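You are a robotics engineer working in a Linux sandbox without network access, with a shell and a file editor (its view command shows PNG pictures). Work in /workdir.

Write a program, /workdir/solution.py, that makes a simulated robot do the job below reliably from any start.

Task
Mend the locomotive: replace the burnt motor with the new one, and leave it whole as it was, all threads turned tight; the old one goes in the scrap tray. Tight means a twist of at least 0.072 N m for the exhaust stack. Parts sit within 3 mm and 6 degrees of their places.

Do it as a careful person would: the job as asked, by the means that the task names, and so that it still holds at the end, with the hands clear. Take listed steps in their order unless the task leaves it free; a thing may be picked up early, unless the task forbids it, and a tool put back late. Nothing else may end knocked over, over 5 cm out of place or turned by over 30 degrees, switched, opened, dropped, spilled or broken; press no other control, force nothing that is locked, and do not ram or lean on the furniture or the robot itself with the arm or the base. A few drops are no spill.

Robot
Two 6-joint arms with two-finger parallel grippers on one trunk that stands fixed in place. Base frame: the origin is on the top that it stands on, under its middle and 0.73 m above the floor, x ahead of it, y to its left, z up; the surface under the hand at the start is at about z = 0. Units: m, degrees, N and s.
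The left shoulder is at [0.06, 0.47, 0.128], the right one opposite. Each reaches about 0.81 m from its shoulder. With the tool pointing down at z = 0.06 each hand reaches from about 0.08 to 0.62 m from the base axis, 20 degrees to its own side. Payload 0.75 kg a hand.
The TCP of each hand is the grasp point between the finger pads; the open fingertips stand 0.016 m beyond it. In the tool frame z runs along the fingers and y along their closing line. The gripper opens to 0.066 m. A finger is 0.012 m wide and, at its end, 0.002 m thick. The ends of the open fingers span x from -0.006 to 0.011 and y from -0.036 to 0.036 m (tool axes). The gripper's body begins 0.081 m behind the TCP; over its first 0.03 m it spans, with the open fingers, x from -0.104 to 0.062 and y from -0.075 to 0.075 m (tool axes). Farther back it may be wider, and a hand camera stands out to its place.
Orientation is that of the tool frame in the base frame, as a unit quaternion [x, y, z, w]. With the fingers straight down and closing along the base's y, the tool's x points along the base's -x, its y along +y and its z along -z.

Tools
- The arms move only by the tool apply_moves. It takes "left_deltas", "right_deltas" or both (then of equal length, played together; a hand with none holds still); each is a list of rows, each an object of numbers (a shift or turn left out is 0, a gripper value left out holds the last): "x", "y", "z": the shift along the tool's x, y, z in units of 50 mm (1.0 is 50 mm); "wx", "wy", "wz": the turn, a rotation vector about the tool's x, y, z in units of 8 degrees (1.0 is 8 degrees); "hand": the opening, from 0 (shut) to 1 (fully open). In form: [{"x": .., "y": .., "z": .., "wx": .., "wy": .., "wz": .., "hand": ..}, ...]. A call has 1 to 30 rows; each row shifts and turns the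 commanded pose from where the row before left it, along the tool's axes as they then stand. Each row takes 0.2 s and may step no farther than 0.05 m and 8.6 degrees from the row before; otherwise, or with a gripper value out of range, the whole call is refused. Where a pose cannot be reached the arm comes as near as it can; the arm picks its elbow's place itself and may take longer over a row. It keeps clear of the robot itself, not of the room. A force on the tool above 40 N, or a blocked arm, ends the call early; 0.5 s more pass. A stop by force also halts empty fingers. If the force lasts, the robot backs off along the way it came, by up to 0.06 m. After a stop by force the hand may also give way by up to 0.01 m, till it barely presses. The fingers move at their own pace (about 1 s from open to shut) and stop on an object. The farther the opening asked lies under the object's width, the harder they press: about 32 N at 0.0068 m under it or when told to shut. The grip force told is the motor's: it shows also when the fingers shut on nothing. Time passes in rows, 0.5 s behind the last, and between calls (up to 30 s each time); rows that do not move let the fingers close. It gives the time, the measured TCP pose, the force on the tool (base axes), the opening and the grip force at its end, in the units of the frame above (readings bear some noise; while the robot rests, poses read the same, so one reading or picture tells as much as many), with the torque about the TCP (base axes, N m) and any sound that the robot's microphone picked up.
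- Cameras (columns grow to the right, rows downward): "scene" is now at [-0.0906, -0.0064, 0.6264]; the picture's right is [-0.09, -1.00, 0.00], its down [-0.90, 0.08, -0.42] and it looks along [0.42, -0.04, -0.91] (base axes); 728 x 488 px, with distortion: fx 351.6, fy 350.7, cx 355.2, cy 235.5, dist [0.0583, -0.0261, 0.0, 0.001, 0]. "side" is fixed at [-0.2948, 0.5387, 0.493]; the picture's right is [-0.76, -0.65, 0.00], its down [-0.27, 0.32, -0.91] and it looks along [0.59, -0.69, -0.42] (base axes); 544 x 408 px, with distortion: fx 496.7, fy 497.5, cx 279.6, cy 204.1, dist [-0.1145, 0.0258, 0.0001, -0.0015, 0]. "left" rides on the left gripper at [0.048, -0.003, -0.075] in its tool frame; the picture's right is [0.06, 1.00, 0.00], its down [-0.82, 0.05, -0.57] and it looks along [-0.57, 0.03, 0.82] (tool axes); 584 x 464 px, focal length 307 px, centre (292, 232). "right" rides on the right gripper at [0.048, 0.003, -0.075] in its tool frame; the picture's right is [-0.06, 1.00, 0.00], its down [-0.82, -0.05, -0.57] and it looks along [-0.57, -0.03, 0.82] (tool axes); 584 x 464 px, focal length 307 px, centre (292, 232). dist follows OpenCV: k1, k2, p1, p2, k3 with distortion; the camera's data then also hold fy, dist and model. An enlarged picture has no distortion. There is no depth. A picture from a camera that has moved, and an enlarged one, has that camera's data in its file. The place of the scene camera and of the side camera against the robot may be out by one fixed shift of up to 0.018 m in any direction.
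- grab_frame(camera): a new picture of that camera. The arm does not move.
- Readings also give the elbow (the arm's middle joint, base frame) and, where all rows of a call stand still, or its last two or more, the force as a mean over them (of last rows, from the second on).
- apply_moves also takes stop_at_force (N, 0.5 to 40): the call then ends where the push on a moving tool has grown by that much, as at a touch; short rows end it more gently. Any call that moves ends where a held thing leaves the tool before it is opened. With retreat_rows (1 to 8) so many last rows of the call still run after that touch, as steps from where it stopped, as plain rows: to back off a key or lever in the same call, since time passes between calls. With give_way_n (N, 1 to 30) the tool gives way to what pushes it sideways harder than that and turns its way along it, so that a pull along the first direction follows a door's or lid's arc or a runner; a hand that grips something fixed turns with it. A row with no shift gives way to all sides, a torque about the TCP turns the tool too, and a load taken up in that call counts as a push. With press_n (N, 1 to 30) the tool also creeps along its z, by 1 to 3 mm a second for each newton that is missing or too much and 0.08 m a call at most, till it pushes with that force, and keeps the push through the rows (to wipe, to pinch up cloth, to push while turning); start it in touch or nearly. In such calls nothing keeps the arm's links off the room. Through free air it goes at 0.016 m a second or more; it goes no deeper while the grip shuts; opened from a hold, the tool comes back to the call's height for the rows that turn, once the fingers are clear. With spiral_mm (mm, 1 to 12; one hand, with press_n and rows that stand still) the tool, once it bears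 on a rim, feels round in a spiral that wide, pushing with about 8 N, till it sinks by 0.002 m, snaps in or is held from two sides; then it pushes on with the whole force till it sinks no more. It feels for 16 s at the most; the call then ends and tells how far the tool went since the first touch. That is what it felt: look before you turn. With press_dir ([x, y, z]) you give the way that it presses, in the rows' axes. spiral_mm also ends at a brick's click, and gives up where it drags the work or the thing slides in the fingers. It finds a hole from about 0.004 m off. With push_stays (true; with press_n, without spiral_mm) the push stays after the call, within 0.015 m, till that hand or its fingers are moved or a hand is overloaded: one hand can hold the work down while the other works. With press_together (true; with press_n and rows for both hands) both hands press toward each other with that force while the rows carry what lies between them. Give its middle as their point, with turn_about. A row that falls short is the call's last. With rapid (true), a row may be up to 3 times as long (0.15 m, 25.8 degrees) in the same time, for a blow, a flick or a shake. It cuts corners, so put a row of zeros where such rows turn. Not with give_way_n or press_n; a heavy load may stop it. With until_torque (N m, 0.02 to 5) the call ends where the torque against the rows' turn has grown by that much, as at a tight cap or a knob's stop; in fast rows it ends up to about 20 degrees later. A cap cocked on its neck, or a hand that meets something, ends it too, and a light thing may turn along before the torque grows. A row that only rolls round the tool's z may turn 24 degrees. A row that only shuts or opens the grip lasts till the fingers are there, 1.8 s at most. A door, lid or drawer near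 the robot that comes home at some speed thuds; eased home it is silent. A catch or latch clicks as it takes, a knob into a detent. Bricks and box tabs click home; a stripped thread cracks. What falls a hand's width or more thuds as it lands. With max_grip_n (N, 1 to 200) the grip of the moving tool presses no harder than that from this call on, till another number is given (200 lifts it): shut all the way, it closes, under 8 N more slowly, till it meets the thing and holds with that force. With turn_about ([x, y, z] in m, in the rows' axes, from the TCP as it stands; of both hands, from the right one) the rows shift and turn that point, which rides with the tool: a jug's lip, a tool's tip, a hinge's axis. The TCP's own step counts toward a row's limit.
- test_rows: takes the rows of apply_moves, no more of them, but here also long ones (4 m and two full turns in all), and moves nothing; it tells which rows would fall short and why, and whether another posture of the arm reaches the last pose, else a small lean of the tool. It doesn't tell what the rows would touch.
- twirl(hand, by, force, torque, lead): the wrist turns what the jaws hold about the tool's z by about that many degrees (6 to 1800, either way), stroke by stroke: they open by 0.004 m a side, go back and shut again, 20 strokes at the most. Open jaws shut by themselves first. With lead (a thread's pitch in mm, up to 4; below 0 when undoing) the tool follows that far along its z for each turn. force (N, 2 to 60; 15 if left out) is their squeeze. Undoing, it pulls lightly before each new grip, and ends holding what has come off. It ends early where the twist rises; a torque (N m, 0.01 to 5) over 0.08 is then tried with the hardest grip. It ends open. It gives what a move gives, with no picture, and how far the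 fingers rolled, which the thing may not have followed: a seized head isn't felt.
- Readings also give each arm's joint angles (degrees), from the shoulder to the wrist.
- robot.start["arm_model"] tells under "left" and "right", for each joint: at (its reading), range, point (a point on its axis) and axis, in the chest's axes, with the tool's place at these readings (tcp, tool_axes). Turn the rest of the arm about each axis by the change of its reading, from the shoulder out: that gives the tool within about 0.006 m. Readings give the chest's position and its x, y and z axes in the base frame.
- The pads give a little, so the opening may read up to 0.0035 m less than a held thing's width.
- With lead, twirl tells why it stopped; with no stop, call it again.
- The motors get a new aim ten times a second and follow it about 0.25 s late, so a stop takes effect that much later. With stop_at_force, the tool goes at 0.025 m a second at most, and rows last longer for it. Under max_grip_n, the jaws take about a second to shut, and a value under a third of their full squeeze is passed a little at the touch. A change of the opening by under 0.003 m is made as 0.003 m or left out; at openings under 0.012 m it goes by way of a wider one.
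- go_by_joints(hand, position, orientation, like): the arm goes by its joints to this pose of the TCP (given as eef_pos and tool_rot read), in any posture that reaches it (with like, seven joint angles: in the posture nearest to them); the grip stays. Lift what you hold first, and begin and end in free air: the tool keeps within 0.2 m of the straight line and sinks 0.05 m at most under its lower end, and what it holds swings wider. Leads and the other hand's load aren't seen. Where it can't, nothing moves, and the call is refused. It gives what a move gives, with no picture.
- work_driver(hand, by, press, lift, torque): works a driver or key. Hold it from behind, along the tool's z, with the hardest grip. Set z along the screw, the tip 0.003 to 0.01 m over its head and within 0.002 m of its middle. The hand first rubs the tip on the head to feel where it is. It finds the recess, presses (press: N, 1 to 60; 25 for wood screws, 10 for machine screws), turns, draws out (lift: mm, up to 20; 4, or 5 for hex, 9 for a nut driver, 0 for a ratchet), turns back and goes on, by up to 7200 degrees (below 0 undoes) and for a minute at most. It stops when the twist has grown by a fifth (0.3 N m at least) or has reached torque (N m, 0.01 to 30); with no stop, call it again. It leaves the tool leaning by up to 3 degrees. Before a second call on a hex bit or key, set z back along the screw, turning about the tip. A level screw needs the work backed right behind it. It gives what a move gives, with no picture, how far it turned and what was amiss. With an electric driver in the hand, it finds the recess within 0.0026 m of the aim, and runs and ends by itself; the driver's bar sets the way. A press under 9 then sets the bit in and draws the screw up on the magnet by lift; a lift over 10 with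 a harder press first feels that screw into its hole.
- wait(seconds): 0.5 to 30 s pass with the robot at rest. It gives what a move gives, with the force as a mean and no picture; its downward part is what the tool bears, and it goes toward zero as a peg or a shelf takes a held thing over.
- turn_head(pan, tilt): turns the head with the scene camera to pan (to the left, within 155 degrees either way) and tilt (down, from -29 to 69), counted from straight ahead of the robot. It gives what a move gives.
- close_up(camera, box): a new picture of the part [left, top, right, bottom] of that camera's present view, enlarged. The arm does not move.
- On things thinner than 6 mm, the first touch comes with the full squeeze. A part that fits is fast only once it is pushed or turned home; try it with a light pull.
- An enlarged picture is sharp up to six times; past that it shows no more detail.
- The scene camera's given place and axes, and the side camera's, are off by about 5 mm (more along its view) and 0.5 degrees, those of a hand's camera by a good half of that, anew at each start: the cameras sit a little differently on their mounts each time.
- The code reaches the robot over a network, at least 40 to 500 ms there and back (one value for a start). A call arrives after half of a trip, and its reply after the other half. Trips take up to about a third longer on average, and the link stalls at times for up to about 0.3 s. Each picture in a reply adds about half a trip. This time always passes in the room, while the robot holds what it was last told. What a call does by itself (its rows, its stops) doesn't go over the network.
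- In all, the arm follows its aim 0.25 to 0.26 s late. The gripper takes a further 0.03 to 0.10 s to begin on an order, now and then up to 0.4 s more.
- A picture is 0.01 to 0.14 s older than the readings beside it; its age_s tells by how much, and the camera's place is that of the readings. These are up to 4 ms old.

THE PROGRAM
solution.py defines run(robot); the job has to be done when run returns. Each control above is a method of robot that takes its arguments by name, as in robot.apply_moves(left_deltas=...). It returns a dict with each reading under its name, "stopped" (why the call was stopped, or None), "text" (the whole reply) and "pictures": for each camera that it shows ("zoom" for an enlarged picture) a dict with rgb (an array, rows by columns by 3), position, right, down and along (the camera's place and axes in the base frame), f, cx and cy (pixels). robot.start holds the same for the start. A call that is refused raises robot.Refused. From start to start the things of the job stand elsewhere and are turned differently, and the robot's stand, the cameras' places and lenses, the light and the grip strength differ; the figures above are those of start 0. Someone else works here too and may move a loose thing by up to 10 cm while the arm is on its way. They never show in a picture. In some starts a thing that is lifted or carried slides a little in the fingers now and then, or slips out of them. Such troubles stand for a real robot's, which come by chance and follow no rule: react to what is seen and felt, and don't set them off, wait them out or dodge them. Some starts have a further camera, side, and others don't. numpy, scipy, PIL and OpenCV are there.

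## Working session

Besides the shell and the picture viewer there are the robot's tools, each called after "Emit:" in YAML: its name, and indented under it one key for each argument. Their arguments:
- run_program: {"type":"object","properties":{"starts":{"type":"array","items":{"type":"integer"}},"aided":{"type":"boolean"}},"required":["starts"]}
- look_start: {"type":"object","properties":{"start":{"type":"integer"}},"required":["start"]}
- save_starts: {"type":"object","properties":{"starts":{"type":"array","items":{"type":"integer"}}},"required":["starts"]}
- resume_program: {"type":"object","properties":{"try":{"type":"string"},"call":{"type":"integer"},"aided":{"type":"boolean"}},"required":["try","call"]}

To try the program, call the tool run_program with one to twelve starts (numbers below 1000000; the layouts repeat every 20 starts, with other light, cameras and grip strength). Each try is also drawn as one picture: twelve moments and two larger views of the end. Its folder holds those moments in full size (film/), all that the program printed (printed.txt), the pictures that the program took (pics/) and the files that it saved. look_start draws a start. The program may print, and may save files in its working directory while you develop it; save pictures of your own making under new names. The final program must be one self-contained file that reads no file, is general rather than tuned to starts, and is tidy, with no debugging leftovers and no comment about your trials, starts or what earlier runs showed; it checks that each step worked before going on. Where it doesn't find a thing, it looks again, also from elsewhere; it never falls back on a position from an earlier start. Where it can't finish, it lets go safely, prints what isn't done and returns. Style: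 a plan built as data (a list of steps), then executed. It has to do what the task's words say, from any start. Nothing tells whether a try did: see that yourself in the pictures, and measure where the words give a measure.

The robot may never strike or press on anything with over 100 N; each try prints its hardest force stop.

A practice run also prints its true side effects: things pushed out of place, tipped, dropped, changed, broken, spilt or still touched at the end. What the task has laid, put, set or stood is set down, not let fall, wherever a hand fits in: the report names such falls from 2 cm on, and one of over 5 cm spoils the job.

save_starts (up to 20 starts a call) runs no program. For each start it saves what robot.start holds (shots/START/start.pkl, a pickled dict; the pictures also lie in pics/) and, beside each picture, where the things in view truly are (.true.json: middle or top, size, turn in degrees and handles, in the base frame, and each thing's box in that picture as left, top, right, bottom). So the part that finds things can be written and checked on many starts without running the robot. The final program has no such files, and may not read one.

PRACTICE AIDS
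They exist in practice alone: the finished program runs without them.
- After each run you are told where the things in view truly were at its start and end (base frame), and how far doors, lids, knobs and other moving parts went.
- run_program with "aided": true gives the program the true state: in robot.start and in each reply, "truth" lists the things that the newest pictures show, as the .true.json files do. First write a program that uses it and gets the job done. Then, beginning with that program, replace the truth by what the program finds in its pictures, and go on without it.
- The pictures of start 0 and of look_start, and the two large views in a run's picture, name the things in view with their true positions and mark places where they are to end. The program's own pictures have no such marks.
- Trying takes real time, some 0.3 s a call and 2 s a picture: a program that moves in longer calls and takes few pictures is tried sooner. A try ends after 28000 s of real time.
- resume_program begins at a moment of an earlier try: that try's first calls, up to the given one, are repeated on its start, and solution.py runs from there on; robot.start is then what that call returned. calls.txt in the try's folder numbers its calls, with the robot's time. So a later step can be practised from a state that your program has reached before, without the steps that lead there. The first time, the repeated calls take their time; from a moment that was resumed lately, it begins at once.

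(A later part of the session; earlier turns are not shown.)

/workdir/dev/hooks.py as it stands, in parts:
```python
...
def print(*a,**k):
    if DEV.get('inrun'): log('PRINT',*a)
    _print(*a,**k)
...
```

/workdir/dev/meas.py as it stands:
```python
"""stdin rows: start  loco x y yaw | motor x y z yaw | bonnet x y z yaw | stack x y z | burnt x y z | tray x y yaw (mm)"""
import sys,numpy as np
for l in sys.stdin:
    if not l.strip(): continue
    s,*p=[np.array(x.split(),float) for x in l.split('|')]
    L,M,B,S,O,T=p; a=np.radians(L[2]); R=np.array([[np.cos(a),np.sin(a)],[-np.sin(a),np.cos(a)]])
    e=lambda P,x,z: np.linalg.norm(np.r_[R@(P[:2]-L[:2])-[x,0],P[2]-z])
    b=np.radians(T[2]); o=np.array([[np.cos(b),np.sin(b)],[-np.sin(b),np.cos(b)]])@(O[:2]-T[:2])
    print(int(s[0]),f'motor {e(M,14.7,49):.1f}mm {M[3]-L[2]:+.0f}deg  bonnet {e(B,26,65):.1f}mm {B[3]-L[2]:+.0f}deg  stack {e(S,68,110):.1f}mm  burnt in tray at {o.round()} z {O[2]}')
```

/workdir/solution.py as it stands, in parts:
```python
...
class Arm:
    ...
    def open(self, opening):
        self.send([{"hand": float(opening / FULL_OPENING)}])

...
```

Emit:
run_program:
  starts: [200,201,202,203,204,205,206,207,208,209,210,211]

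```text
start 200: the program ran to its end; ended at 1010 s after 453 calls; force stops 0; side effects: none; picture: runs/052_start200/film.png
truly, at the start (base frame, m): diesel locomotive middle [0.217, -0.034, 0.056], turned -66.0 degrees; new motor middle [0.206, 0.227, 0.017], turned -90.0 degrees; engine bonnet middle [0.228, -0.058, 0.065], turned -66.0 degrees; exhaust stack middle [0.245, -0.096, 0.11], turned -66.0 degrees; scrap tray top [0.258, -0.271, 0.004], turned -107.0 degrees; scrap tray middle [0.258, -0.271, 0.013], turned -107.0 degrees; locomotive leaflet middle [0.469, -0.071, 0.133], turned -86.0 degrees; motor rest middle [0.206, 0.22, 0.005], turned -90.0 degrees
truly, at the end (base frame, m): diesel locomotive middle [0.22, -0.036, 0.056], turned -66.0 degrees; new motor middle [0.226, -0.049, 0.049], turned -66.0 degrees; engine bonnet middle [0.23, -0.06, 0.065], turned -67.0 degrees; exhaust stack middle [0.247, -0.099, 0.11], turned 115.0 degrees; burnt motor middle [0.256, -0.272, 0.015], turned -107.0 degrees; scrap tray top [0.258, -0.271, 0.004], turned -107.0 degrees; scrap tray middle [0.258, -0.271, 0.013], turned -107.0 degrees; motor rest middle [0.206, 0.22, 0.005], turned -90.0 degrees; locomotive leaflet middle [0.469, -0.071, 0.133], turned -86.0 degrees
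The locomotive is mended.

start 201: the program ran to its end; ended at 916 s after 412 calls; force stops 0; side effects: none; picture: runs/052_start201/film.png
truly, at the start (base frame, m): diesel locomotive middle [0.16, -0.055, 0.056], turned -84.0 degrees; new motor middle [0.256, 0.227, 0.017], turned -90.0 degrees; engine bonnet middle [0.163, -0.081, 0.065], turned -84.0 degrees; exhaust stack middle [0.167, -0.123, 0.11], turned -84.0 degrees; scrap tray top [0.254, -0.305, 0.004], turned -88.0 degrees; motor rest middle [0.256, 0.22, 0.005], turned -90.0 degrees; scrap tray middle [0.254, -0.305, 0.013], turned -88.0 degrees
truly, at the end (base frame, m): diesel locomotive middle [0.161, -0.057, 0.056], turned -85.0 degrees; new motor middle [0.162, -0.071, 0.049], turned -85.0 degrees; engine bonnet middle [0.163, -0.082, 0.065], turned -85.0 degrees; exhaust stack middle [0.167, -0.124, 0.11], turned 52.0 degrees; burnt motor middle [0.251, -0.305, 0.015], turned -88.0 degrees; scrap tray top [0.254, -0.305, 0.004], turned -88.0 degrees; scrap tray middle [0.254, -0.305, 0.013], turned -88.0 degrees; motor rest middle [0.256, 0.22, 0.005], turned -90.0 degrees; locomotive leaflet middle [0.56, -0.139, 0.133], turned -85.0 degrees
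The locomotive is mended.

start 202: the program ran to its end; ended at 1372 s after 628 calls; force stops 0; side effects: none; picture: runs/052_start202/film.png
truly, at the start (base frame, m): diesel locomotive middle [0.181, -0.067, 0.056], turned -70.0 degrees; new motor middle [0.106, 0.227, 0.017], turned -90.0 degrees; engine bonnet middle [0.19, -0.091, 0.065], turned -70.0 degrees; exhaust stack middle [0.204, -0.131, 0.11], turned -70.0 degrees; scrap tray top [0.155, -0.291, 0.004], turned -91.0 degrees; scrap tray middle [0.155, -0.291, 0.013], turned -91.0 degrees; locomotive leaflet middle [0.426, -0.097, 0.133], turned -89.0 degrees
truly, at the end (base frame, m): diesel locomotive middle [0.183, -0.069, 0.056], turned -72.0 degrees; new motor middle [0.186, -0.084, 0.049], turned -72.0 degrees; engine bonnet middle [0.191, -0.094, 0.065], turned -72.0 degrees; exhaust stack middle [0.204, -0.134, 0.11], turned 111.0 degrees; burnt motor middle [0.153, -0.297, 0.015], turned -91.0 degrees; scrap tray top [0.155, -0.291, 0.004], turned -91.0 degrees; scrap tray middle [0.155, -0.291, 0.013], turned -91.0 degrees; motor rest middle [0.106, 0.22, 0.005], turned -90.0 degrees; locomotive leaflet middle [0.426, -0.097, 0.133], turned -89.0 degrees
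Trying to press the motor clip home: the motor clip does not go into its seat.
Trying to fit the bonnet: the engine bonnet is not where it was.
The locomotive is mended.

start 203: the program ran to its end; ended at 1064 s after 487 calls; force stops 0; side effects: none; picture: runs/052_start203/film.png
truly, at the start (base frame, m): diesel locomotive middle [0.248, -0.037, 0.056], turned -116.0 degrees; new motor middle [0.306, 0.227, 0.017], turned -90.0 degrees; engine bonnet middle [0.236, -0.06, 0.065], turned -116.0 degrees; exhaust stack middle [0.218, -0.098, 0.11], turned -116.0 degrees; scrap tray top [0.362, -0.283, 0.004], turned -84.0 degrees; scrap tray middle [0.362, -0.283, 0.013], turned -84.0 degrees; motor rest middle [0.306, 0.22, 0.005], turned -90.0 degrees; locomotive leaflet middle [0.611, -0.073, 0.133], turned -93.0 degrees
truly, at the end (base frame, m): diesel locomotive middle [0.247, -0.04, 0.056], turned -116.0 degrees; new motor middle [0.24, -0.053, 0.049], turned -116.0 degrees; engine bonnet middle [0.235, -0.063, 0.065], turned -116.0 degrees; exhaust stack middle [0.217, -0.101, 0.11], turned 3.0 degrees; burnt motor middle [0.36, -0.284, 0.015], turned -85.0 degrees; scrap tray top [0.362, -0.283, 0.004], turned -84.0 degrees; scrap tray middle [0.362, -0.283, 0.013], turned -84.0 degrees; motor rest middle [0.306, 0.22, 0.005], turned -90.0 degrees
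Trying to fit the new motor: the right hand was stopped: stopped in row 7 (right hand): the held thing left the tool; the commanded pose is now the measured one.
The locomotive is mended.

start 204: the program ran to its end; ended at 1114 s after 489 calls; force stops 0; side effects: none; picture: runs/052_start204/film.png
truly, at the start (base frame, m): diesel locomotive middle [0.243, -0.087, 0.056], turned -43.0 degrees; new motor middle [0.306, 0.227, 0.017], turned -90.0 degrees; engine bonnet middle [0.262, -0.105, 0.065], turned -43.0 degrees; exhaust stack middle [0.293, -0.133, 0.11], turned -43.0 degrees; scrap tray top [0.289, -0.313, 0.004], turned -64.0 degrees; scrap tray middle [0.289, -0.313, 0.013], turned -64.0 degrees; motor rest middle [0.306, 0.22, 0.005], turned -90.0 degrees
truly, at the end (base frame, m): diesel locomotive middle [0.245, -0.088, 0.056], turned -45.0 degrees; new motor middle [0.255, -0.099, 0.049], turned -45.0 degrees; engine bonnet middle [0.264, -0.107, 0.065], turned -45.0 degrees; exhaust stack middle [0.293, -0.136, 0.11], turned 16.0 degrees; burnt motor middle [0.286, -0.313, 0.015], turned -64.0 degrees; scrap tray top [0.289, -0.313, 0.004], turned -64.0 degrees; scrap tray middle [0.289, -0.313, 0.013], turned -64.0 degrees; motor rest middle [0.306, 0.22, 0.005], turned -90.0 degrees
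Trying to screw the exhaust stack on tight: the exhaust stack is not where it was.
The locomotive is mended.

start 205: the program ran to its end; ended at 1003 s after 450 calls; force stops 0; side effects: none; picture: runs/052_start205/film.png
truly, at the start (base frame, m): diesel locomotive middle [0.158, -0.075, 0.056], turned -80.0 degrees; new motor middle [0.206, 0.227, 0.017], turned -90.0 degrees; engine bonnet middle [0.162, -0.1, 0.065], turned -80.0 degrees; exhaust stack middle [0.17, -0.141, 0.11], turned -80.0 degrees; scrap tray top [0.185, -0.319, 0.004], turned -62.0 degrees; scrap tray middle [0.185, -0.319, 0.013], turned -62.0 degrees; locomotive leaflet middle [0.456, -0.075, 0.133], turned -79.0 degrees; motor rest middle [0.206, 0.22, 0.005], turned -90.0 degrees
truly, at the end (base frame, m): diesel locomotive middle [0.162, -0.077, 0.056], turned -84.0 degrees; new motor middle [0.163, -0.091, 0.049], turned -84.0 degrees; engine bonnet middle [0.164, -0.103, 0.065], turned -84.0 degrees; exhaust stack middle [0.169, -0.144, 0.11], turned 48.0 degrees; burnt motor middle [0.181, -0.322, 0.015], turned -62.0 degrees; scrap tray top [0.185, -0.319, 0.004], turned -62.0 degrees; scrap tray middle [0.185, -0.319, 0.013], turned -62.0 degrees; motor rest middle [0.206, 0.22, 0.005], turned -90.0 degrees; locomotive leaflet middle [0.456, -0.075, 0.133], turned -79.0 degrees
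The locomotive is mended.

start 206: the program ran to its end; ended at 1103 s after 524 calls; force stops 0; side effects: none; picture: runs/052_start206/film.png
truly, at the start (base frame, m): diesel locomotive middle [0.223, -0.054, 0.056], turned -74.0 degrees; new motor middle [0.306, 0.227, 0.017], turned -90.0 degrees; engine bonnet middle [0.23, -0.079, 0.065], turned -74.0 degrees; exhaust stack middle [0.242, -0.119, 0.11], turned -74.0 degrees; scrap tray top [0.326, -0.33, 0.004], turned -109.0 degrees; scrap tray middle [0.326, -0.33, 0.013], turned -109.0 degrees; motor rest middle [0.306, 0.22, 0.005], turned -90.0 degrees; locomotive leaflet middle [0.557, -0.1, 0.133], turned -85.0 degrees
truly, at the end (base frame, m): diesel locomotive middle [0.227, -0.056, 0.056], turned -76.0 degrees; new motor middle [0.231, -0.07, 0.049], turned -76.0 degrees; engine bonnet middle [0.233, -0.082, 0.065], turned -76.0 degrees; exhaust stack middle [0.243, -0.122, 0.11], turned 111.0 degrees; burnt motor middle [0.324, -0.329, 0.015], turned -109.0 degrees; scrap tray top [0.326, -0.33, 0.004], turned -109.0 degrees; scrap tray middle [0.326, -0.33, 0.013], turned -109.0 degrees; motor rest middle [0.306, 0.22, 0.005], turned -90.0 degrees; locomotive leaflet middle [0.557, -0.1, 0.133], turned -85.0 degrees
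The locomotive is mended.

start 207: the program ran to its end; ended at 1067 s after 443 calls; force stops 0; side effects: none; picture: runs/052_start207/film.png
truly, at the start (base frame, m): diesel locomotive middle [0.221, -0.056, 0.056], turned -119.0 degrees; new motor middle [0.206, 0.227, 0.017], turned -90.0 degrees; engine bonnet middle [0.208, -0.079, 0.065], turned -119.0 degrees; exhaust stack middle [0.188, -0.116, 0.11], turned -119.0 degrees; scrap tray top [0.259, -0.351, 0.004], turned -89.0 degrees; scrap tray middle [0.259, -0.351, 0.013], turned -89.0 degrees; motor rest middle [0.206, 0.22, 0.005], turned -90.0 degrees
truly, at the end (base frame, m): diesel locomotive middle [0.219, -0.059, 0.056], turned -120.0 degrees; new motor middle [0.212, -0.071, 0.049], turned -120.0 degrees; engine bonnet middle [0.207, -0.082, 0.065], turned -120.0 degrees; exhaust stack middle [0.186, -0.118, 0.11], turned 3.0 degrees; burnt motor middle [0.256, -0.353, 0.015], turned -89.0 degrees; scrap tray top [0.259, -0.351, 0.004], turned -89.0 degrees; scrap tray middle [0.259, -0.351, 0.013], turned -89.0 degrees; motor rest middle [0.206, 0.22, 0.005], turned -90.0 degrees
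The locomotive is mended.

start 208: the program ran to its end; ended at 1661 s after 611 calls; force stops 0; side effects: none; picture: runs/052_start208/film.png
truly, at the start (base frame, m): diesel locomotive middle [0.21, -0.009, 0.056], turned -11.0 degrees; new motor middle [0.206, 0.227, 0.017], turned -90.0 degrees; engine bonnet middle [0.235, -0.014, 0.065], turned -11.0 degrees; exhaust stack middle [0.276, -0.023, 0.11], turned -11.0 degrees; scrap tray top [0.212, -0.336, 0.004], turned -83.0 degrees; locomotive leaflet middle [0.459, -0.131, 0.133], turned -91.0 degrees; scrap tray middle [0.212, -0.336, 0.013], turned -83.0 degrees; motor rest middle [0.206, 0.22, 0.005], turned -90.0 degrees
truly, at the end (base frame, m): diesel locomotive middle [0.21, -0.011, 0.056], turned -12.0 degrees; new motor middle [0.225, -0.014, 0.049], turned -11.0 degrees; engine bonnet middle [0.236, -0.016, 0.065], turned -12.0 degrees; exhaust stack middle [0.277, -0.025, 0.11], turned -42.0 degrees; burnt motor middle [0.209, -0.338, 0.015], turned -83.0 degrees; scrap tray top [0.212, -0.336, 0.004], turned -83.0 degrees; scrap tray middle [0.212, -0.336, 0.013], turned -83.0 degrees; motor rest middle [0.206, 0.22, 0.005], turned -90.0 degrees; locomotive leaflet middle [0.459, -0.131, 0.133], turned -91.0 degrees
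Trying to lift out the battery pack: the right hand was stopped: stopped in row 17 (right hand): the held thing left the tool; the commanded pose is now the measured one.
Trying to lift out the battery pack: the right hand was stopped: stopped in row 7 (right hand): the held thing left the tool; the commanded pose is now the measured one.
Trying to fit the new motor: the new motor does not sit right.
The locomotive is mended.

start 209: the program ran to its end; ended at 883 s after 420 calls; force stops 0; side effects: none; picture: runs/052_start209/film.png
truly, at the start (base frame, m): diesel locomotive middle [0.188, -0.085, 0.056], turned -98.0 degrees; new motor middle [0.256, 0.227, 0.017], turned -90.0 degrees; engine bonnet middle [0.185, -0.111, 0.065], turned -98.0 degrees; exhaust stack middle [0.179, -0.152, 0.11], turned -98.0 degrees; scrap tray top [0.273, -0.329, 0.004], turned -114.0 degrees; scrap tray middle [0.273, -0.329, 0.013], turned -114.0 degrees; motor rest middle [0.256, 0.22, 0.005], turned -90.0 degrees; locomotive leaflet middle [0.496, -0.15, 0.133], turned -94.0 degrees
truly, at the end (base frame, m): diesel locomotive middle [0.189, -0.089, 0.056], turned -98.0 degrees; new motor middle [0.187, -0.104, 0.049], turned -99.0 degrees; engine bonnet middle [0.185, -0.115, 0.065], turned -99.0 degrees; exhaust stack middle [0.179, -0.156, 0.11], turned 35.0 degrees; burnt motor middle [0.272, -0.33, 0.015], turned -113.0 degrees; scrap tray top [0.273, -0.328, 0.004], turned -114.0 degrees; scrap tray middle [0.273, -0.328, 0.013], turned -114.0 degrees; motor rest middle [0.256, 0.22, 0.005], turned -90.0 degrees; locomotive leaflet middle [0.496, -0.15, 0.133], turned -94.0 degrees
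The locomotive is mended.

start 210: the program ran to its end; ended at 1390 s after 527 calls; force stops 0; side effects: none; picture: runs/052_start210/film.png
truly, at the start (base frame, m): diesel locomotive middle [0.333, -0.081, 0.056], turned -126.0 degrees; new motor middle [0.306, 0.227, 0.017], turned -90.0 degrees; engine bonnet middle [0.318, -0.102, 0.065], turned -126.0 degrees; exhaust stack middle [0.293, -0.136, 0.11], turned -126.0 degrees; scrap tray top [0.278, -0.301, 0.004], turned -125.0 degrees; scrap tray middle [0.278, -0.301, 0.013], turned -125.0 degrees; motor rest middle [0.306, 0.22, 0.005], turned -90.0 degrees
truly, at the end (base frame, m): diesel locomotive middle [0.331, -0.081, 0.056], turned -124.0 degrees; new motor middle [0.323, -0.094, 0.049], turned -125.0 degrees; engine bonnet middle [0.317, -0.103, 0.065], turned -125.0 degrees; exhaust stack middle [0.293, -0.138, 0.11], turned -4.0 degrees; burnt motor middle [0.275, -0.302, 0.015], turned -126.0 degrees; scrap tray top [0.278, -0.301, 0.004], turned -125.0 degrees; scrap tray middle [0.278, -0.301, 0.013], turned -125.0 degrees; motor rest middle [0.306, 0.22, 0.005], turned -90.0 degrees
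Trying to fit the new motor: the new motor is not where it was.
The locomotive is mended.

start 211: the program ran to its end; ended at 1121 s after 509 calls; force stops 0; side effects: none; picture: runs/052_start211/film.png
truly, at the start (base frame, m): diesel locomotive middle [0.331, -0.019, 0.056], turned -104.0 degrees; new motor middle [0.256, 0.227, 0.017], turned -90.0 degrees; engine bonnet middle [0.325, -0.044, 0.065], turned -104.0 degrees; exhaust stack middle [0.315, -0.085, 0.11], turned -104.0 degrees; scrap tray top [0.249, -0.312, 0.004], turned -97.0 degrees; motor rest middle [0.256, 0.22, 0.005], turned -90.0 degrees; scrap tray middle [0.249, -0.312, 0.013], turned -97.0 degrees; locomotive leaflet middle [0.557, 0.036, 0.133], turned -91.0 degrees
truly, at the end (base frame, m): diesel locomotive middle [0.334, -0.024, 0.056], turned -107.0 degrees; new motor middle [0.329, -0.037, 0.049], turned -107.0 degrees; engine bonnet middle [0.326, -0.049, 0.065], turned -107.0 degrees; exhaust stack middle [0.314, -0.089, 0.11], turned 129.0 degrees; burnt motor middle [0.247, -0.313, 0.015], turned -98.0 degrees; scrap tray top [0.249, -0.312, 0.004], turned -97.0 degrees; scrap tray middle [0.249, -0.312, 0.013], turned -97.0 degrees; motor rest middle [0.256, 0.22, 0.005], turned -90.0 degrees
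Trying to fit the battery pack: the right hand was stopped: stopped in row 13 (right hand): the held thing left the tool; the commanded pose is now the measured one.
The locomotive is mended.
```

```bash
cd /workdir; cmp solution.py dev/final_052.py && echo same; python dev/meas.py <<'E'
200|220 -36 -66|226 -49 49 -66|230 -60 65 -67|247 -99 110|256 -272 15|258 -271 -107
201|161 -57 -85|162 -71 49 -85|163 -82 65 -85|167 -124 110|251 -305 15|254 -305 -88
202|183 -69 -72|186 -84 49 -72|191 -94 65 -72|204 -134 110|153 -297 15|155 -291 -91
203|247 -40 -116|240 -53 49 -116|235 -63 65 -116|217 -101 110|360 -284 15|362 -283 -84
204|245 -88 -45|255 -99 49 -45|264 -107 65 -45|293 -136 110|286 -313 15|289 -313 -64
205|162 -77 -84|163 -91 49 -84|164 -103 65 -84|169 -144 110|181 -322 15|185 -319 -62
206|227 -56 -76|231 -70 49 -76|233 -82 65 -76|243 -122 110|324 -329 15|326 -330 -109
207|219 -59 -120|212 -71 49 -120|207 -82 65 -120|186 -118 110|256 -353 15|259 -351 -89
208|210 -11 -12|225 -14 49 -11|236 -16 65 -12|277 -25 110|209 -338 15|212 -336 -83
209|189 -89 -98|187 -104 49 -99|185 -115 65 -99|179 -156 110|272 -330 15|273 -328 -114
210|331 -81 -124|323 -94 49 -125|317 -103 65 -125|293 -138 110|275 -302 15|278 -301 -125
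211|334 -24 -107|329 -37 49 -107|326 -49 65 -107|314 -89 110|247 -313 15|249 -312 -97
E
ls runs/052_start208 runs/052_start208/film; ls runs/052_start208/pics | wc -l; ls runs/052_start208/pics | tail -30; python -c "
from PIL import Image; print(Image.open('runs/052_start208/film.png').size)"
```

```text
same
200 motor 0.4mm +0deg  bonnet 0.6mm -1deg  stack 1.1mm  burnt in tray at [ 2. -2.] z 15.0
201 motor 0.7mm +0deg  bonnet 0.9mm +0deg  stack 0.7mm  burnt in tray at [-0. -3.] z 15.0
202 motor 1.8mm +0deg  bonnet 0.3mm +0deg  stack 0.3mm  burnt in tray at [ 6. -2.] z 15.0
203 motor 0.6mm +0deg  bonnet 0.7mm +0deg  stack 0.2mm  burnt in tray at [ 1. -2.] z 15.0
204 motor 0.7mm +0deg  bonnet 0.9mm +0deg  stack 0.1mm  burnt in tray at [-1. -3.] z 15.0
205 motor 0.8mm +0deg  bonnet 0.7mm +0deg  stack 0.6mm  burnt in tray at [ 1. -5.] z 15.0
206 motor 0.5mm +0deg  bonnet 0.8mm +0deg  stack 0.5mm  burnt in tray at [-0. -2.] z 15.0
207 motor 0.8mm +0deg  bonnet 1.1mm +0deg  stack 1.0mm  burnt in tray at [ 2. -3.] z 15.0
208 motor 0.6mm +1deg  bonnet 0.7mm +0deg  stack 0.5mm  burnt in tray at [ 2. -3.] z 15.0
209 motor 0.4mm -1deg  bonnet 0.5mm -1deg  stack 0.6mm  burnt in tray at [ 2. -0.] z 15.0
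210 motor 0.8mm -1deg  bonnet 0.7mm -1deg  stack 0.6mm  burnt in tray at [ 3. -2.] z 15.0
211 motor 1.3mm +0deg  bonnet 0.4mm +0deg  stack 0.1mm  burnt in tray at [ 1. -2.] z 15.0
runs/052_start208:
calls.txt
film
film.png
pics
printed.txt
solution.py

runs/052_start208/film:
00_0s.png
01_49s.png
02_103s.png
03_158s.png
04_237s.png
05_329s.png
06_571s.png
07_811s.png
08_1064s.png
09_1249s.png
10_1458s.png
11_1661s.png
218
543_right.json
543_right.png
545_zoom.json
545_zoom.png
551_right.json
551_right.png
555_right.json
555_right.png
569_right.json
569_right.png
574_zoom.json
574_zoom.png
576_zoom.json
576_zoom.png
580_zoom.json
580_zoom.png
590_right.json
590_right.png
592_right.json
592_right.png
594_right.json
594_right.png
610_right.json
610_right.png
615_zoom.json
615_zoom.png
617_zoom.json
617_zoom.png
665_zoom.json
665_zoom.png
(1280, 1000)
```

View /workdir/runs/052_start208/film.png

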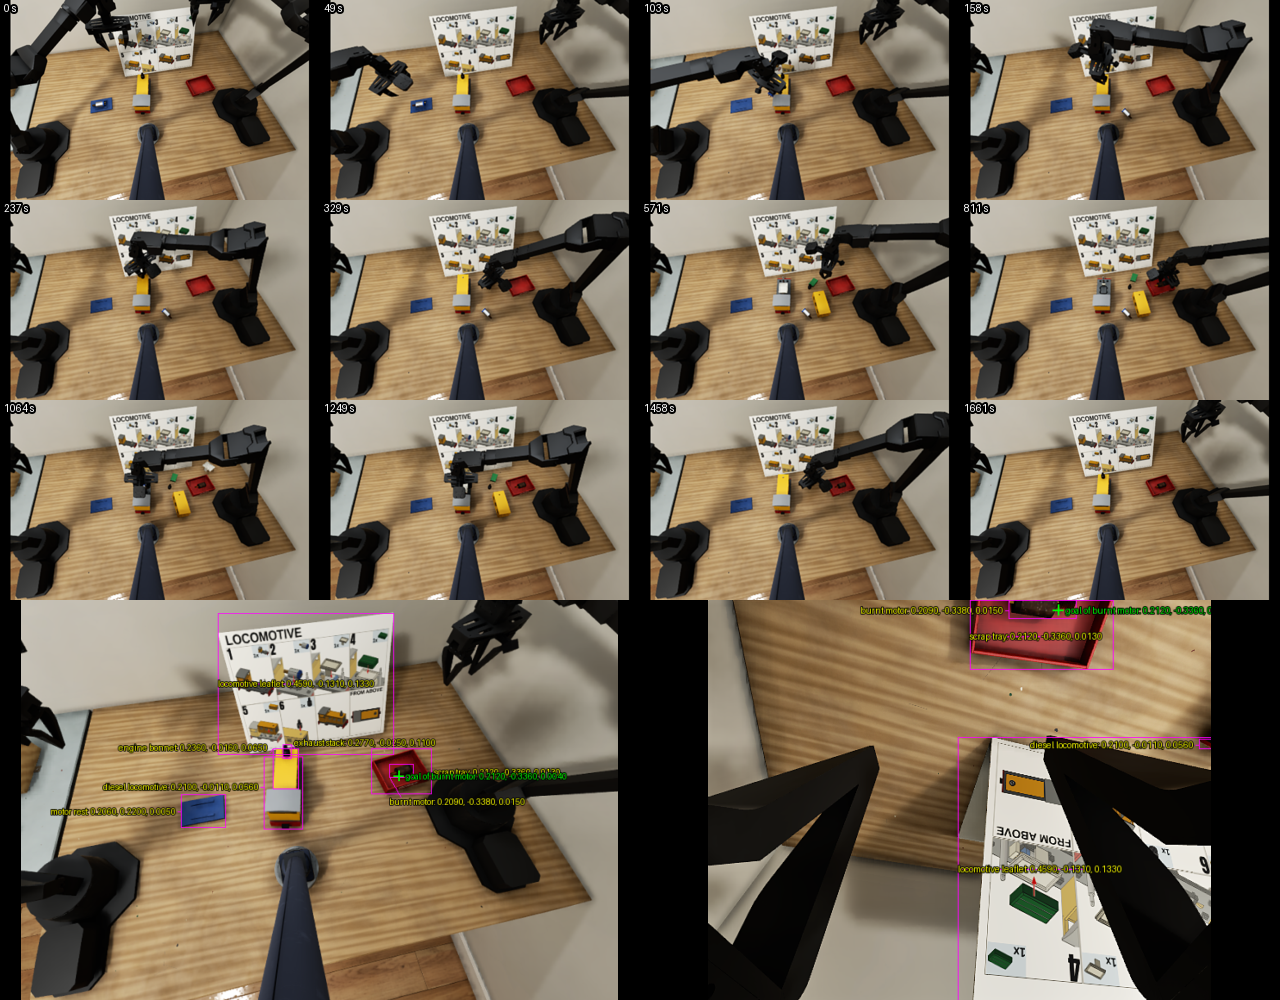

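```bash
cd /workdir; cmp solution.py dev/final_052.py && echo same; wc solution.py; ls runs | tail -15; ls runs/052_start200 runs/052_start200/film; grep -n -i -E "truth|open\(|pickle|imwrite|\.save\(|start ?[0-9]|trial|debug|TODO" solution.py | head -20
```

```text
same
 2027 11892 98607 solution.py
051_start87
051_start93
051_start99
052_start200
052_start201
052_start202
052_start203
052_start204
052_start205
052_start206
052_start207
052_start208
052_start209
052_start210
052_start211
runs/052_start200:
calls.txt
film
film.png
pics
printed.txt
solution.py

runs/052_start200/film:
00_0s.png
01_43s.png
02_68s.png
03_123s.png
04_185s.png
05_233s.png
06_335s.png
07_423s.png
08_581s.png
09_801s.png
10_890s.png
11_1010s.png
408:        trials = np.vstack([np.zeros(6), rng.normal(size=(3000, 6)) * unsure])
411:            moves = np.tile(np.eye(4), (len(trials), 1, 1))
412:            moves[:, :3, :3], moves[:, :3, 3] = Rotation.from_rotvec(trials[:, 3:]).as_matrix(), trials[:, :3]
414:            merit -= 0.002 * ((trials / unsure) ** 2).sum(1)
417:                best.append(trials[order[0]])
418:                order = order[norm((trials[order] - best[-1]) / per_pixel, axis=1) > 1.5 * blur]
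422:            trials = np.vstack([best, np.repeat(best, 60, 0) + rng.normal(size=(60 * len(best), 6)) * jitter])
465:            trials = np.tile(T, (200, 1, 1))
466:            trials[:, :2, 3] += rng.normal(size=(200, 2)) * shape.size / 6
467:            likeness = self.likeness(points[ok], ways[ok], painted, inv(self.camera) @ trials, blur)
468:            found.append((likeness.max(), trials[likeness.argmax()]))
1108:    def open(self, opening):
1720:        arm.open(opening_for(self.width))
1836:        arm.open(opening_for(grip.width))
1929:        arm.open(opening_for(grip.width))
1957:            arm.open(min(FULL_OPENING, arm.width + 0.014))
```

Emit:
run_program:
  starts: [212,213,214,215,216,217,218,219,220,221,222,223]

```text
start 212: the program ran to its end; ended at 1145 s after 505 calls; force stops 0; side effects: none; picture: runs/053_start212/film.png
truly, at the start (base frame, m): diesel locomotive middle [0.234, -0.039, 0.056], turned -114.0 degrees; new motor middle [0.306, 0.227, 0.017], turned -90.0 degrees; engine bonnet middle [0.223, -0.063, 0.065], turned -114.0 degrees; exhaust stack middle [0.206, -0.101, 0.11], turned -114.0 degrees; scrap tray top [0.294, -0.304, 0.004], turned -112.0 degrees; motor rest middle [0.306, 0.22, 0.005], turned -90.0 degrees; scrap tray middle [0.294, -0.304, 0.013], turned -112.0 degrees; locomotive leaflet middle [0.623, -0.107, 0.133], turned -88.0 degrees
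truly, at the end (base frame, m): diesel locomotive middle [0.233, -0.042, 0.056], turned -114.0 degrees; new motor middle [0.226, -0.055, 0.049], turned -114.0 degrees; engine bonnet middle [0.222, -0.066, 0.065], turned -114.0 degrees; exhaust stack middle [0.205, -0.104, 0.11], turned -10.0 degrees; burnt motor middle [0.288, -0.3, 0.015], turned -111.0 degrees; scrap tray top [0.294, -0.303, 0.004], turned -112.0 degrees; scrap tray middle [0.294, -0.303, 0.013], turned -112.0 degrees; motor rest middle [0.306, 0.22, 0.005], turned -90.0 degrees
Trying to lift out the battery pack: the right hand was stopped: stopped in row 8 (right hand): the held thing left the tool; the commanded pose is now the measured one.
The locomotive is mended.

start 213: the program ran to its end; ended at 911 s after 451 calls; force stops 0; side effects: none; picture: runs/053_start213/film.png
truly, at the start (base frame, m): diesel locomotive middle [0.404, -0.095, 0.056], turned -56.0 degrees; new motor middle [0.306, 0.227, 0.017], turned -90.0 degrees; engine bonnet middle [0.418, -0.117, 0.065], turned -56.0 degrees; exhaust stack middle [0.442, -0.152, 0.11], turned -56.0 degrees; scrap tray top [0.32, -0.348, 0.004], turned -115.0 degrees; motor rest middle [0.306, 0.22, 0.005], turned -90.0 degrees; scrap tray middle [0.32, -0.348, 0.013], turned -115.0 degrees; locomotive leaflet middle [0.618, -0.071, 0.133], turned -90.0 degrees
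truly, at the end (base frame, m): diesel locomotive middle [0.404, -0.096, 0.056], turned -57.0 degrees; new motor middle [0.411, -0.109, 0.049], turned -57.0 degrees; engine bonnet middle [0.418, -0.118, 0.065], turned -57.0 degrees; exhaust stack middle [0.441, -0.153, 0.11], turned 115.0 degrees; burnt motor middle [0.317, -0.348, 0.015], turned -115.0 degrees; scrap tray top [0.32, -0.348, 0.004], turned -115.0 degrees; scrap tray middle [0.32, -0.348, 0.013], turned -115.0 degrees; motor rest middle [0.306, 0.22, 0.005], turned -90.0 degrees
The locomotive is mended.

start 214: the program ran to its end; ended at 1558 s after 688 calls; force stops 0; side effects: none; picture: runs/053_start214/film.png
truly, at the start (base frame, m): diesel locomotive middle [0.22, 0.0, 0.056], turned -156.0 degrees; new motor middle [0.306, 0.227, 0.017], turned -90.0 degrees; engine bonnet middle [0.197, -0.011, 0.065], turned -156.0 degrees; exhaust stack middle [0.158, -0.028, 0.11], turned -156.0 degrees; scrap tray top [0.301, -0.278, 0.004], turned -85.0 degrees; scrap tray middle [0.301, -0.278, 0.013], turned -85.0 degrees; motor rest middle [0.306, 0.22, 0.005], turned -90.0 degrees; locomotive leaflet middle [0.573, -0.08, 0.133], turned -99.0 degrees
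truly, at the end (base frame, m): diesel locomotive middle [0.216, -0.001, 0.056], turned -155.0 degrees; new motor middle [0.203, -0.007, 0.049], turned -155.0 degrees; engine bonnet middle [0.193, -0.012, 0.065], turned -155.0 degrees; exhaust stack middle [0.155, -0.029, 0.11], turned -71.0 degrees; burnt motor middle [0.298, -0.277, 0.015], turned -86.0 degrees; scrap tray top [0.301, -0.278, 0.004], turned -85.0 degrees; scrap tray middle [0.301, -0.278, 0.013], turned -85.0 degrees; motor rest middle [0.306, 0.22, 0.005], turned -90.0 degrees
Trying to put the new motor within reach: the left hand was stopped: stopped in row 27 (left hand): the held thing left the tool; the commanded pose is now the measured one.
Trying to put the new motor within reach: the new motor does not show in the fingers.
Trying to fit the new motor: the new motor has slid in the fingers.
Trying to fit the new motor: the new motor is not where it was.
The locomotive is mended.

start 215: the program ran to its end; ended at 916 s after 451 calls; force stops 0; side effects: none; picture: runs/053_start215/film.png
truly, at the start (base frame, m): diesel locomotive middle [0.292, -0.056, 0.056], turned -72.0 degrees; new motor middle [0.306, 0.227, 0.017], turned -90.0 degrees; engine bonnet middle [0.3, -0.08, 0.065], turned -72.0 degrees; exhaust stack middle [0.313, -0.12, 0.11], turned -72.0 degrees; scrap tray top [0.284, -0.304, 0.004], turned -81.0 degrees; scrap tray middle [0.284, -0.304, 0.013], turned -81.0 degrees; motor rest middle [0.306, 0.22, 0.005], turned -90.0 degrees; locomotive leaflet middle [0.563, -0.082, 0.133], turned -108.0 degrees
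truly, at the end (base frame, m): diesel locomotive middle [0.296, -0.058, 0.056], turned -70.0 degrees; new motor middle [0.301, -0.072, 0.049], turned -68.0 degrees; engine bonnet middle [0.305, -0.083, 0.065], turned -70.0 degrees; exhaust stack middle [0.32, -0.122, 0.11], turned 56.0 degrees; burnt motor middle [0.282, -0.304, 0.015], turned -81.0 degrees; scrap tray top [0.284, -0.304, 0.004], turned -81.0 degrees; scrap tray middle [0.284, -0.304, 0.013], turned -81.0 degrees; motor rest middle [0.306, 0.22, 0.005], turned -90.0 degrees
The locomotive is mended.

start 216: the program ran to its end; ended at 1367 s after 644 calls; force stops 0; side effects: none; picture: runs/053_start216/film.png
truly, at the start (base frame, m): diesel locomotive middle [0.287, -0.037, 0.056], turned -122.0 degrees; new motor middle [0.206, 0.227, 0.017], turned -90.0 degrees; engine bonnet middle [0.273, -0.059, 0.065], turned -122.0 degrees; exhaust stack middle [0.25, -0.094, 0.11], turned -122.0 degrees; scrap tray top [0.213, -0.328, 0.004], turned -110.0 degrees; locomotive leaflet middle [0.506, 0.027, 0.133], turned -93.0 degrees; scrap tray middle [0.213, -0.328, 0.013], turned -110.0 degrees; motor rest middle [0.206, 0.22, 0.005], turned -90.0 degrees
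truly, at the end (base frame, m): diesel locomotive middle [0.283, -0.04, 0.056], turned -121.0 degrees; new motor middle [0.275, -0.053, 0.049], turned -120.0 degrees; engine bonnet middle [0.27, -0.062, 0.065], turned -121.0 degrees; exhaust stack middle [0.248, -0.099, 0.11], turned 60.0 degrees; burnt motor middle [0.209, -0.33, 0.015], turned -110.0 degrees; scrap tray top [0.213, -0.328, 0.004], turned -110.0 degrees; scrap tray middle [0.213, -0.328, 0.013], turned -110.0 degrees; motor rest middle [0.206, 0.22, 0.005], turned -90.0 degrees
Trying to screw the exhaust stack on tight: the fingers did not close on the exhaust stack.
The locomotive is mended.

start 217: the program ran to its end; ended at 991 s after 474 calls; force stops 0; side effects: none; picture: runs/053_start217/film.png
truly, at the start (base frame, m): diesel locomotive middle [0.324, -0.079, 0.056], turned -21.0 degrees; new motor middle [0.306, 0.227, 0.017], turned -90.0 degrees; engine bonnet middle [0.348, -0.088, 0.065], turned -21.0 degrees; exhaust stack middle [0.388, -0.103, 0.11], turned -21.0 degrees; scrap tray top [0.355, -0.355, 0.004], turned -83.0 degrees; scrap tray middle [0.355, -0.355, 0.013], turned -83.0 degrees; motor rest middle [0.306, 0.22, 0.005], turned -90.0 degrees
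truly, at the end (base frame, m): diesel locomotive middle [0.324, -0.08, 0.056], turned -22.0 degrees; new motor middle [0.338, -0.086, 0.049], turned -22.0 degrees; engine bonnet middle [0.348, -0.089, 0.065], turned -22.0 degrees; exhaust stack middle [0.388, -0.105, 0.11], turned -141.0 degrees; burnt motor middle [0.353, -0.355, 0.015], turned -83.0 degrees; scrap tray top [0.355, -0.355, 0.004], turned -83.0 degrees; scrap tray middle [0.355, -0.355, 0.013], turned -83.0 degrees; motor rest middle [0.306, 0.22, 0.005], turned -90.0 degrees
The locomotive is mended.

start 218: the program ran to its end; ended at 999 s after 472 calls; force stops 0; side effects: none; picture: runs/053_start218/film.png
truly, at the start (base frame, m): diesel locomotive middle [0.261, -0.096, 0.056], turned -38.0 degrees; new motor middle [0.306, 0.227, 0.017], turned -90.0 degrees; engine bonnet middle [0.281, -0.112, 0.065], turned -38.0 degrees; exhaust stack middle [0.315, -0.138, 0.11], turned -38.0 degrees; scrap tray top [0.345, -0.348, 0.004], turned -107.0 degrees; scrap tray middle [0.345, -0.348, 0.013], turned -107.0 degrees; motor rest middle [0.306, 0.22, 0.005], turned -90.0 degrees
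truly, at the end (base frame, m): diesel locomotive middle [0.261, -0.097, 0.056], turned -38.0 degrees; new motor middle [0.273, -0.105, 0.049], turned -38.0 degrees; engine bonnet middle [0.282, -0.113, 0.065], turned -38.0 degrees; exhaust stack middle [0.314, -0.138, 0.11], turned 165.0 degrees; burnt motor middle [0.342, -0.347, 0.015], turned -107.0 degrees; scrap tray top [0.345, -0.348, 0.004], turned -107.0 degrees; scrap tray middle [0.345, -0.348, 0.013], turned -107.0 degrees; motor rest middle [0.306, 0.22, 0.005], turned -90.0 degrees
Trying to put the new motor within reach: the left hand was stopped: stopped in row 7 (left hand): the held thing left the tool; the commanded pose is now the measured one.
The locomotive is mended.

start 219: the program ran to its end; ended at 893 s after 440 calls; force stops 0; side effects: none; picture: runs/053_start219/film.png
truly, at the start (base frame, m): diesel locomotive middle [0.283, -0.022, 0.056], turned -126.0 degrees; new motor middle [0.306, 0.227, 0.017], turned -90.0 degrees; engine bonnet middle [0.268, -0.043, 0.065], turned -126.0 degrees; exhaust stack middle [0.243, -0.077, 0.11], turned -126.0 degrees; scrap tray top [0.294, -0.333, 0.004], turned -95.0 degrees; scrap tray middle [0.294, -0.333, 0.013], turned -95.0 degrees; motor rest middle [0.306, 0.22, 0.005], turned -90.0 degrees; locomotive leaflet middle [0.575, -0.012, 0.133], turned -92.0 degrees
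truly, at the end (base frame, m): diesel locomotive middle [0.281, -0.024, 0.056], turned -127.0 degrees; new motor middle [0.273, -0.036, 0.049], turned -127.0 degrees; engine bonnet middle [0.266, -0.044, 0.065], turned -127.0 degrees; exhaust stack middle [0.241, -0.078, 0.11], turned -5.0 degrees; burnt motor middle [0.289, -0.333, 0.015], turned -95.0 degrees; scrap tray top [0.294, -0.333, 0.004], turned -95.0 degrees; scrap tray middle [0.294, -0.333, 0.013], turned -95.0 degrees; motor rest middle [0.306, 0.22, 0.005], turned -90.0 degrees
The locomotive is mended.

start 220: the program ran to its end; ended at 909 s after 469 calls; force stops 0; side effects: none; picture: runs/053_start220/film.png
truly, at the start (base frame, m): diesel locomotive middle [0.217, -0.034, 0.056], turned -66.0 degrees; new motor middle [0.206, 0.227, 0.017], turned -90.0 degrees; engine bonnet middle [0.228, -0.058, 0.065], turned -66.0 degrees; exhaust stack middle [0.245, -0.096, 0.11], turned -66.0 degrees; scrap tray top [0.258, -0.271, 0.004], turned -107.0 degrees; locomotive leaflet middle [0.469, -0.071, 0.133], turned -86.0 degrees; scrap tray middle [0.258, -0.271, 0.013], turned -107.0 degrees; motor rest middle [0.206, 0.22, 0.005], turned -90.0 degrees
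truly, at the end (base frame, m): diesel locomotive middle [0.22, -0.036, 0.056], turned -68.0 degrees; new motor middle [0.226, -0.049, 0.049], turned -68.0 degrees; engine bonnet middle [0.23, -0.06, 0.065], turned -68.0 degrees; exhaust stack middle [0.246, -0.099, 0.11], turned 114.0 degrees; burnt motor middle [0.254, -0.275, 0.015], turned -108.0 degrees; scrap tray top [0.258, -0.271, 0.004], turned -107.0 degrees; scrap tray middle [0.258, -0.271, 0.013], turned -107.0 degrees; motor rest middle [0.206, 0.22, 0.005], turned -90.0 degrees; locomotive leaflet middle [0.469, -0.071, 0.133], turned -86.0 degrees
The locomotive is mended.

start 221: the program ran to its end; ended at 889 s after 443 calls; force stops 0; side effects: none; picture: runs/053_start221/film.png
truly, at the start (base frame, m): diesel locomotive middle [0.16, -0.055, 0.056], turned -84.0 degrees; new motor middle [0.256, 0.227, 0.017], turned -90.0 degrees; engine bonnet middle [0.163, -0.081, 0.065], turned -84.0 degrees; exhaust stack middle [0.167, -0.123, 0.11], turned -84.0 degrees; scrap tray top [0.254, -0.305, 0.004], turned -88.0 degrees; motor rest middle [0.256, 0.22, 0.005], turned -90.0 degrees; scrap tray middle [0.254, -0.305, 0.013], turned -88.0 degrees; locomotive leaflet middle [0.56, -0.139, 0.133], turned -85.0 degrees
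truly, at the end (base frame, m): diesel locomotive middle [0.162, -0.057, 0.056], turned -85.0 degrees; new motor middle [0.164, -0.071, 0.049], turned -86.0 degrees; engine bonnet middle [0.165, -0.083, 0.065], turned -85.0 degrees; exhaust stack middle [0.168, -0.125, 0.11], turned 69.0 degrees; burnt motor middle [0.25, -0.306, 0.015], turned -89.0 degrees; scrap tray top [0.254, -0.305, 0.004], turned -88.0 degrees; scrap tray middle [0.254, -0.305, 0.013], turned -88.0 degrees; motor rest middle [0.256, 0.22, 0.005], turned -90.0 degrees; locomotive leaflet middle [0.56, -0.139, 0.133], turned -85.0 degrees
The locomotive is mended.

start 222: the program ran to its end; ended at 1260 s after 497 calls; force stops 0; side effects: none; picture: runs/053_start222/film.png
truly, at the start (base frame, m): diesel locomotive middle [0.181, -0.067, 0.056], turned -70.0 degrees; new motor middle [0.106, 0.227, 0.017], turned -90.0 degrees; engine bonnet middle [0.19, -0.091, 0.065], turned -70.0 degrees; exhaust stack middle [0.204, -0.131, 0.11], turned -70.0 degrees; scrap tray top [0.155, -0.291, 0.004], turned -91.0 degrees; scrap tray middle [0.155, -0.291, 0.013], turned -91.0 degrees; locomotive leaflet middle [0.426, -0.097, 0.133], turned -89.0 degrees
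truly, at the end (base frame, m): diesel locomotive middle [0.184, -0.068, 0.056], turned -72.0 degrees; new motor middle [0.187, -0.082, 0.049], turned -72.0 degrees; engine bonnet middle [0.192, -0.093, 0.065], turned -72.0 degrees; exhaust stack middle [0.205, -0.133, 0.11], turned 110.0 degrees; burnt motor middle [0.153, -0.296, 0.015], turned -91.0 degrees; scrap tray top [0.155, -0.291, 0.004], turned -91.0 degrees; scrap tray middle [0.155, -0.291, 0.013], turned -91.0 degrees; motor rest middle [0.106, 0.22, 0.005], turned -90.0 degrees; locomotive leaflet middle [0.426, -0.097, 0.133], turned -89.0 degrees
Trying to fit the battery pack: the battery pack is not where it was.
The locomotive is mended.

start 223: the program ran to its end; ended at 885 s after 426 calls; force stops 0; side effects: none; picture: runs/053_start223/film.png
truly, at the start (base frame, m): diesel locomotive middle [0.248, -0.037, 0.056], turned -116.0 degrees; new motor middle [0.306, 0.227, 0.017], turned -90.0 degrees; engine bonnet middle [0.236, -0.06, 0.065], turned -116.0 degrees; exhaust stack middle [0.218, -0.098, 0.11], turned -116.0 degrees; scrap tray top [0.362, -0.283, 0.004], turned -84.0 degrees; scrap tray middle [0.362, -0.283, 0.013], turned -84.0 degrees; motor rest middle [0.306, 0.22, 0.005], turned -90.0 degrees; locomotive leaflet middle [0.611, -0.073, 0.133], turned -93.0 degrees
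truly, at the end (base frame, m): diesel locomotive middle [0.246, -0.039, 0.056], turned -115.0 degrees; new motor middle [0.24, -0.052, 0.049], turned -115.0 degrees; engine bonnet middle [0.235, -0.063, 0.065], turned -115.0 degrees; exhaust stack middle [0.217, -0.1, 0.11], turned -1.0 degrees; burnt motor middle [0.359, -0.283, 0.015], turned -84.0 degrees; scrap tray top [0.362, -0.283, 0.004], turned -84.0 degrees; scrap tray middle [0.362, -0.283, 0.013], turned -84.0 degrees; motor rest middle [0.306, 0.22, 0.005], turned -90.0 degrees
The locomotive is mended.
```

```bash
cd /workdir; python -c "
from PIL import Image
import glob
for k in range(200,202):
    im=Image.open(f'runs/052_start{k}/film.png'); print(im.size)
    f=sorted(glob.glob(f'runs/052_start{k}/film/*.png'))[-1]; print(f, Image.open(f).size)
"; cat dev/meas.py
```

```text
(1280, 1000)
runs/052_start200/film/11_1010s.png (640, 400)
(1280, 1000)
runs/052_start201/film/11_916s.png (640, 400)
"""stdin rows: start  loco x y yaw | motor x y z yaw | bonnet x y z yaw | stack x y z | burnt x y z | tray x y yaw (mm)"""
import sys,numpy as np
for l in sys.stdin:
    if not l.strip(): continue
    s,*p=[np.array(x.split(),float) for x in l.split('|')]
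    L,M,B,S,O,T=p; a=np.radians(L[2]); R=np.array([[np.cos(a),np.sin(a)],[-np.sin(a),np.cos(a)]])
    e=lambda P,x,z: np.linalg.norm(np.r_[R@(P[:2]-L[:2])-[x,0],P[2]-z])
    b=np.radians(T[2]); o=np.array([[np.cos(b),np.sin(b)],[-np.sin(b),np.cos(b)]])@(O[:2]-T[:2])
    print(int(s[0]),f'motor {e(M,14.7,49):.1f}mm {M[3]-L[2]:+.0f}deg  bonnet {e(B,26,65):.1f}mm {B[3]-L[2]:+.0f}deg  stack {e(S,68,110):.1f}mm  burnt in tray at {o.round()} z {O[2]}')
```

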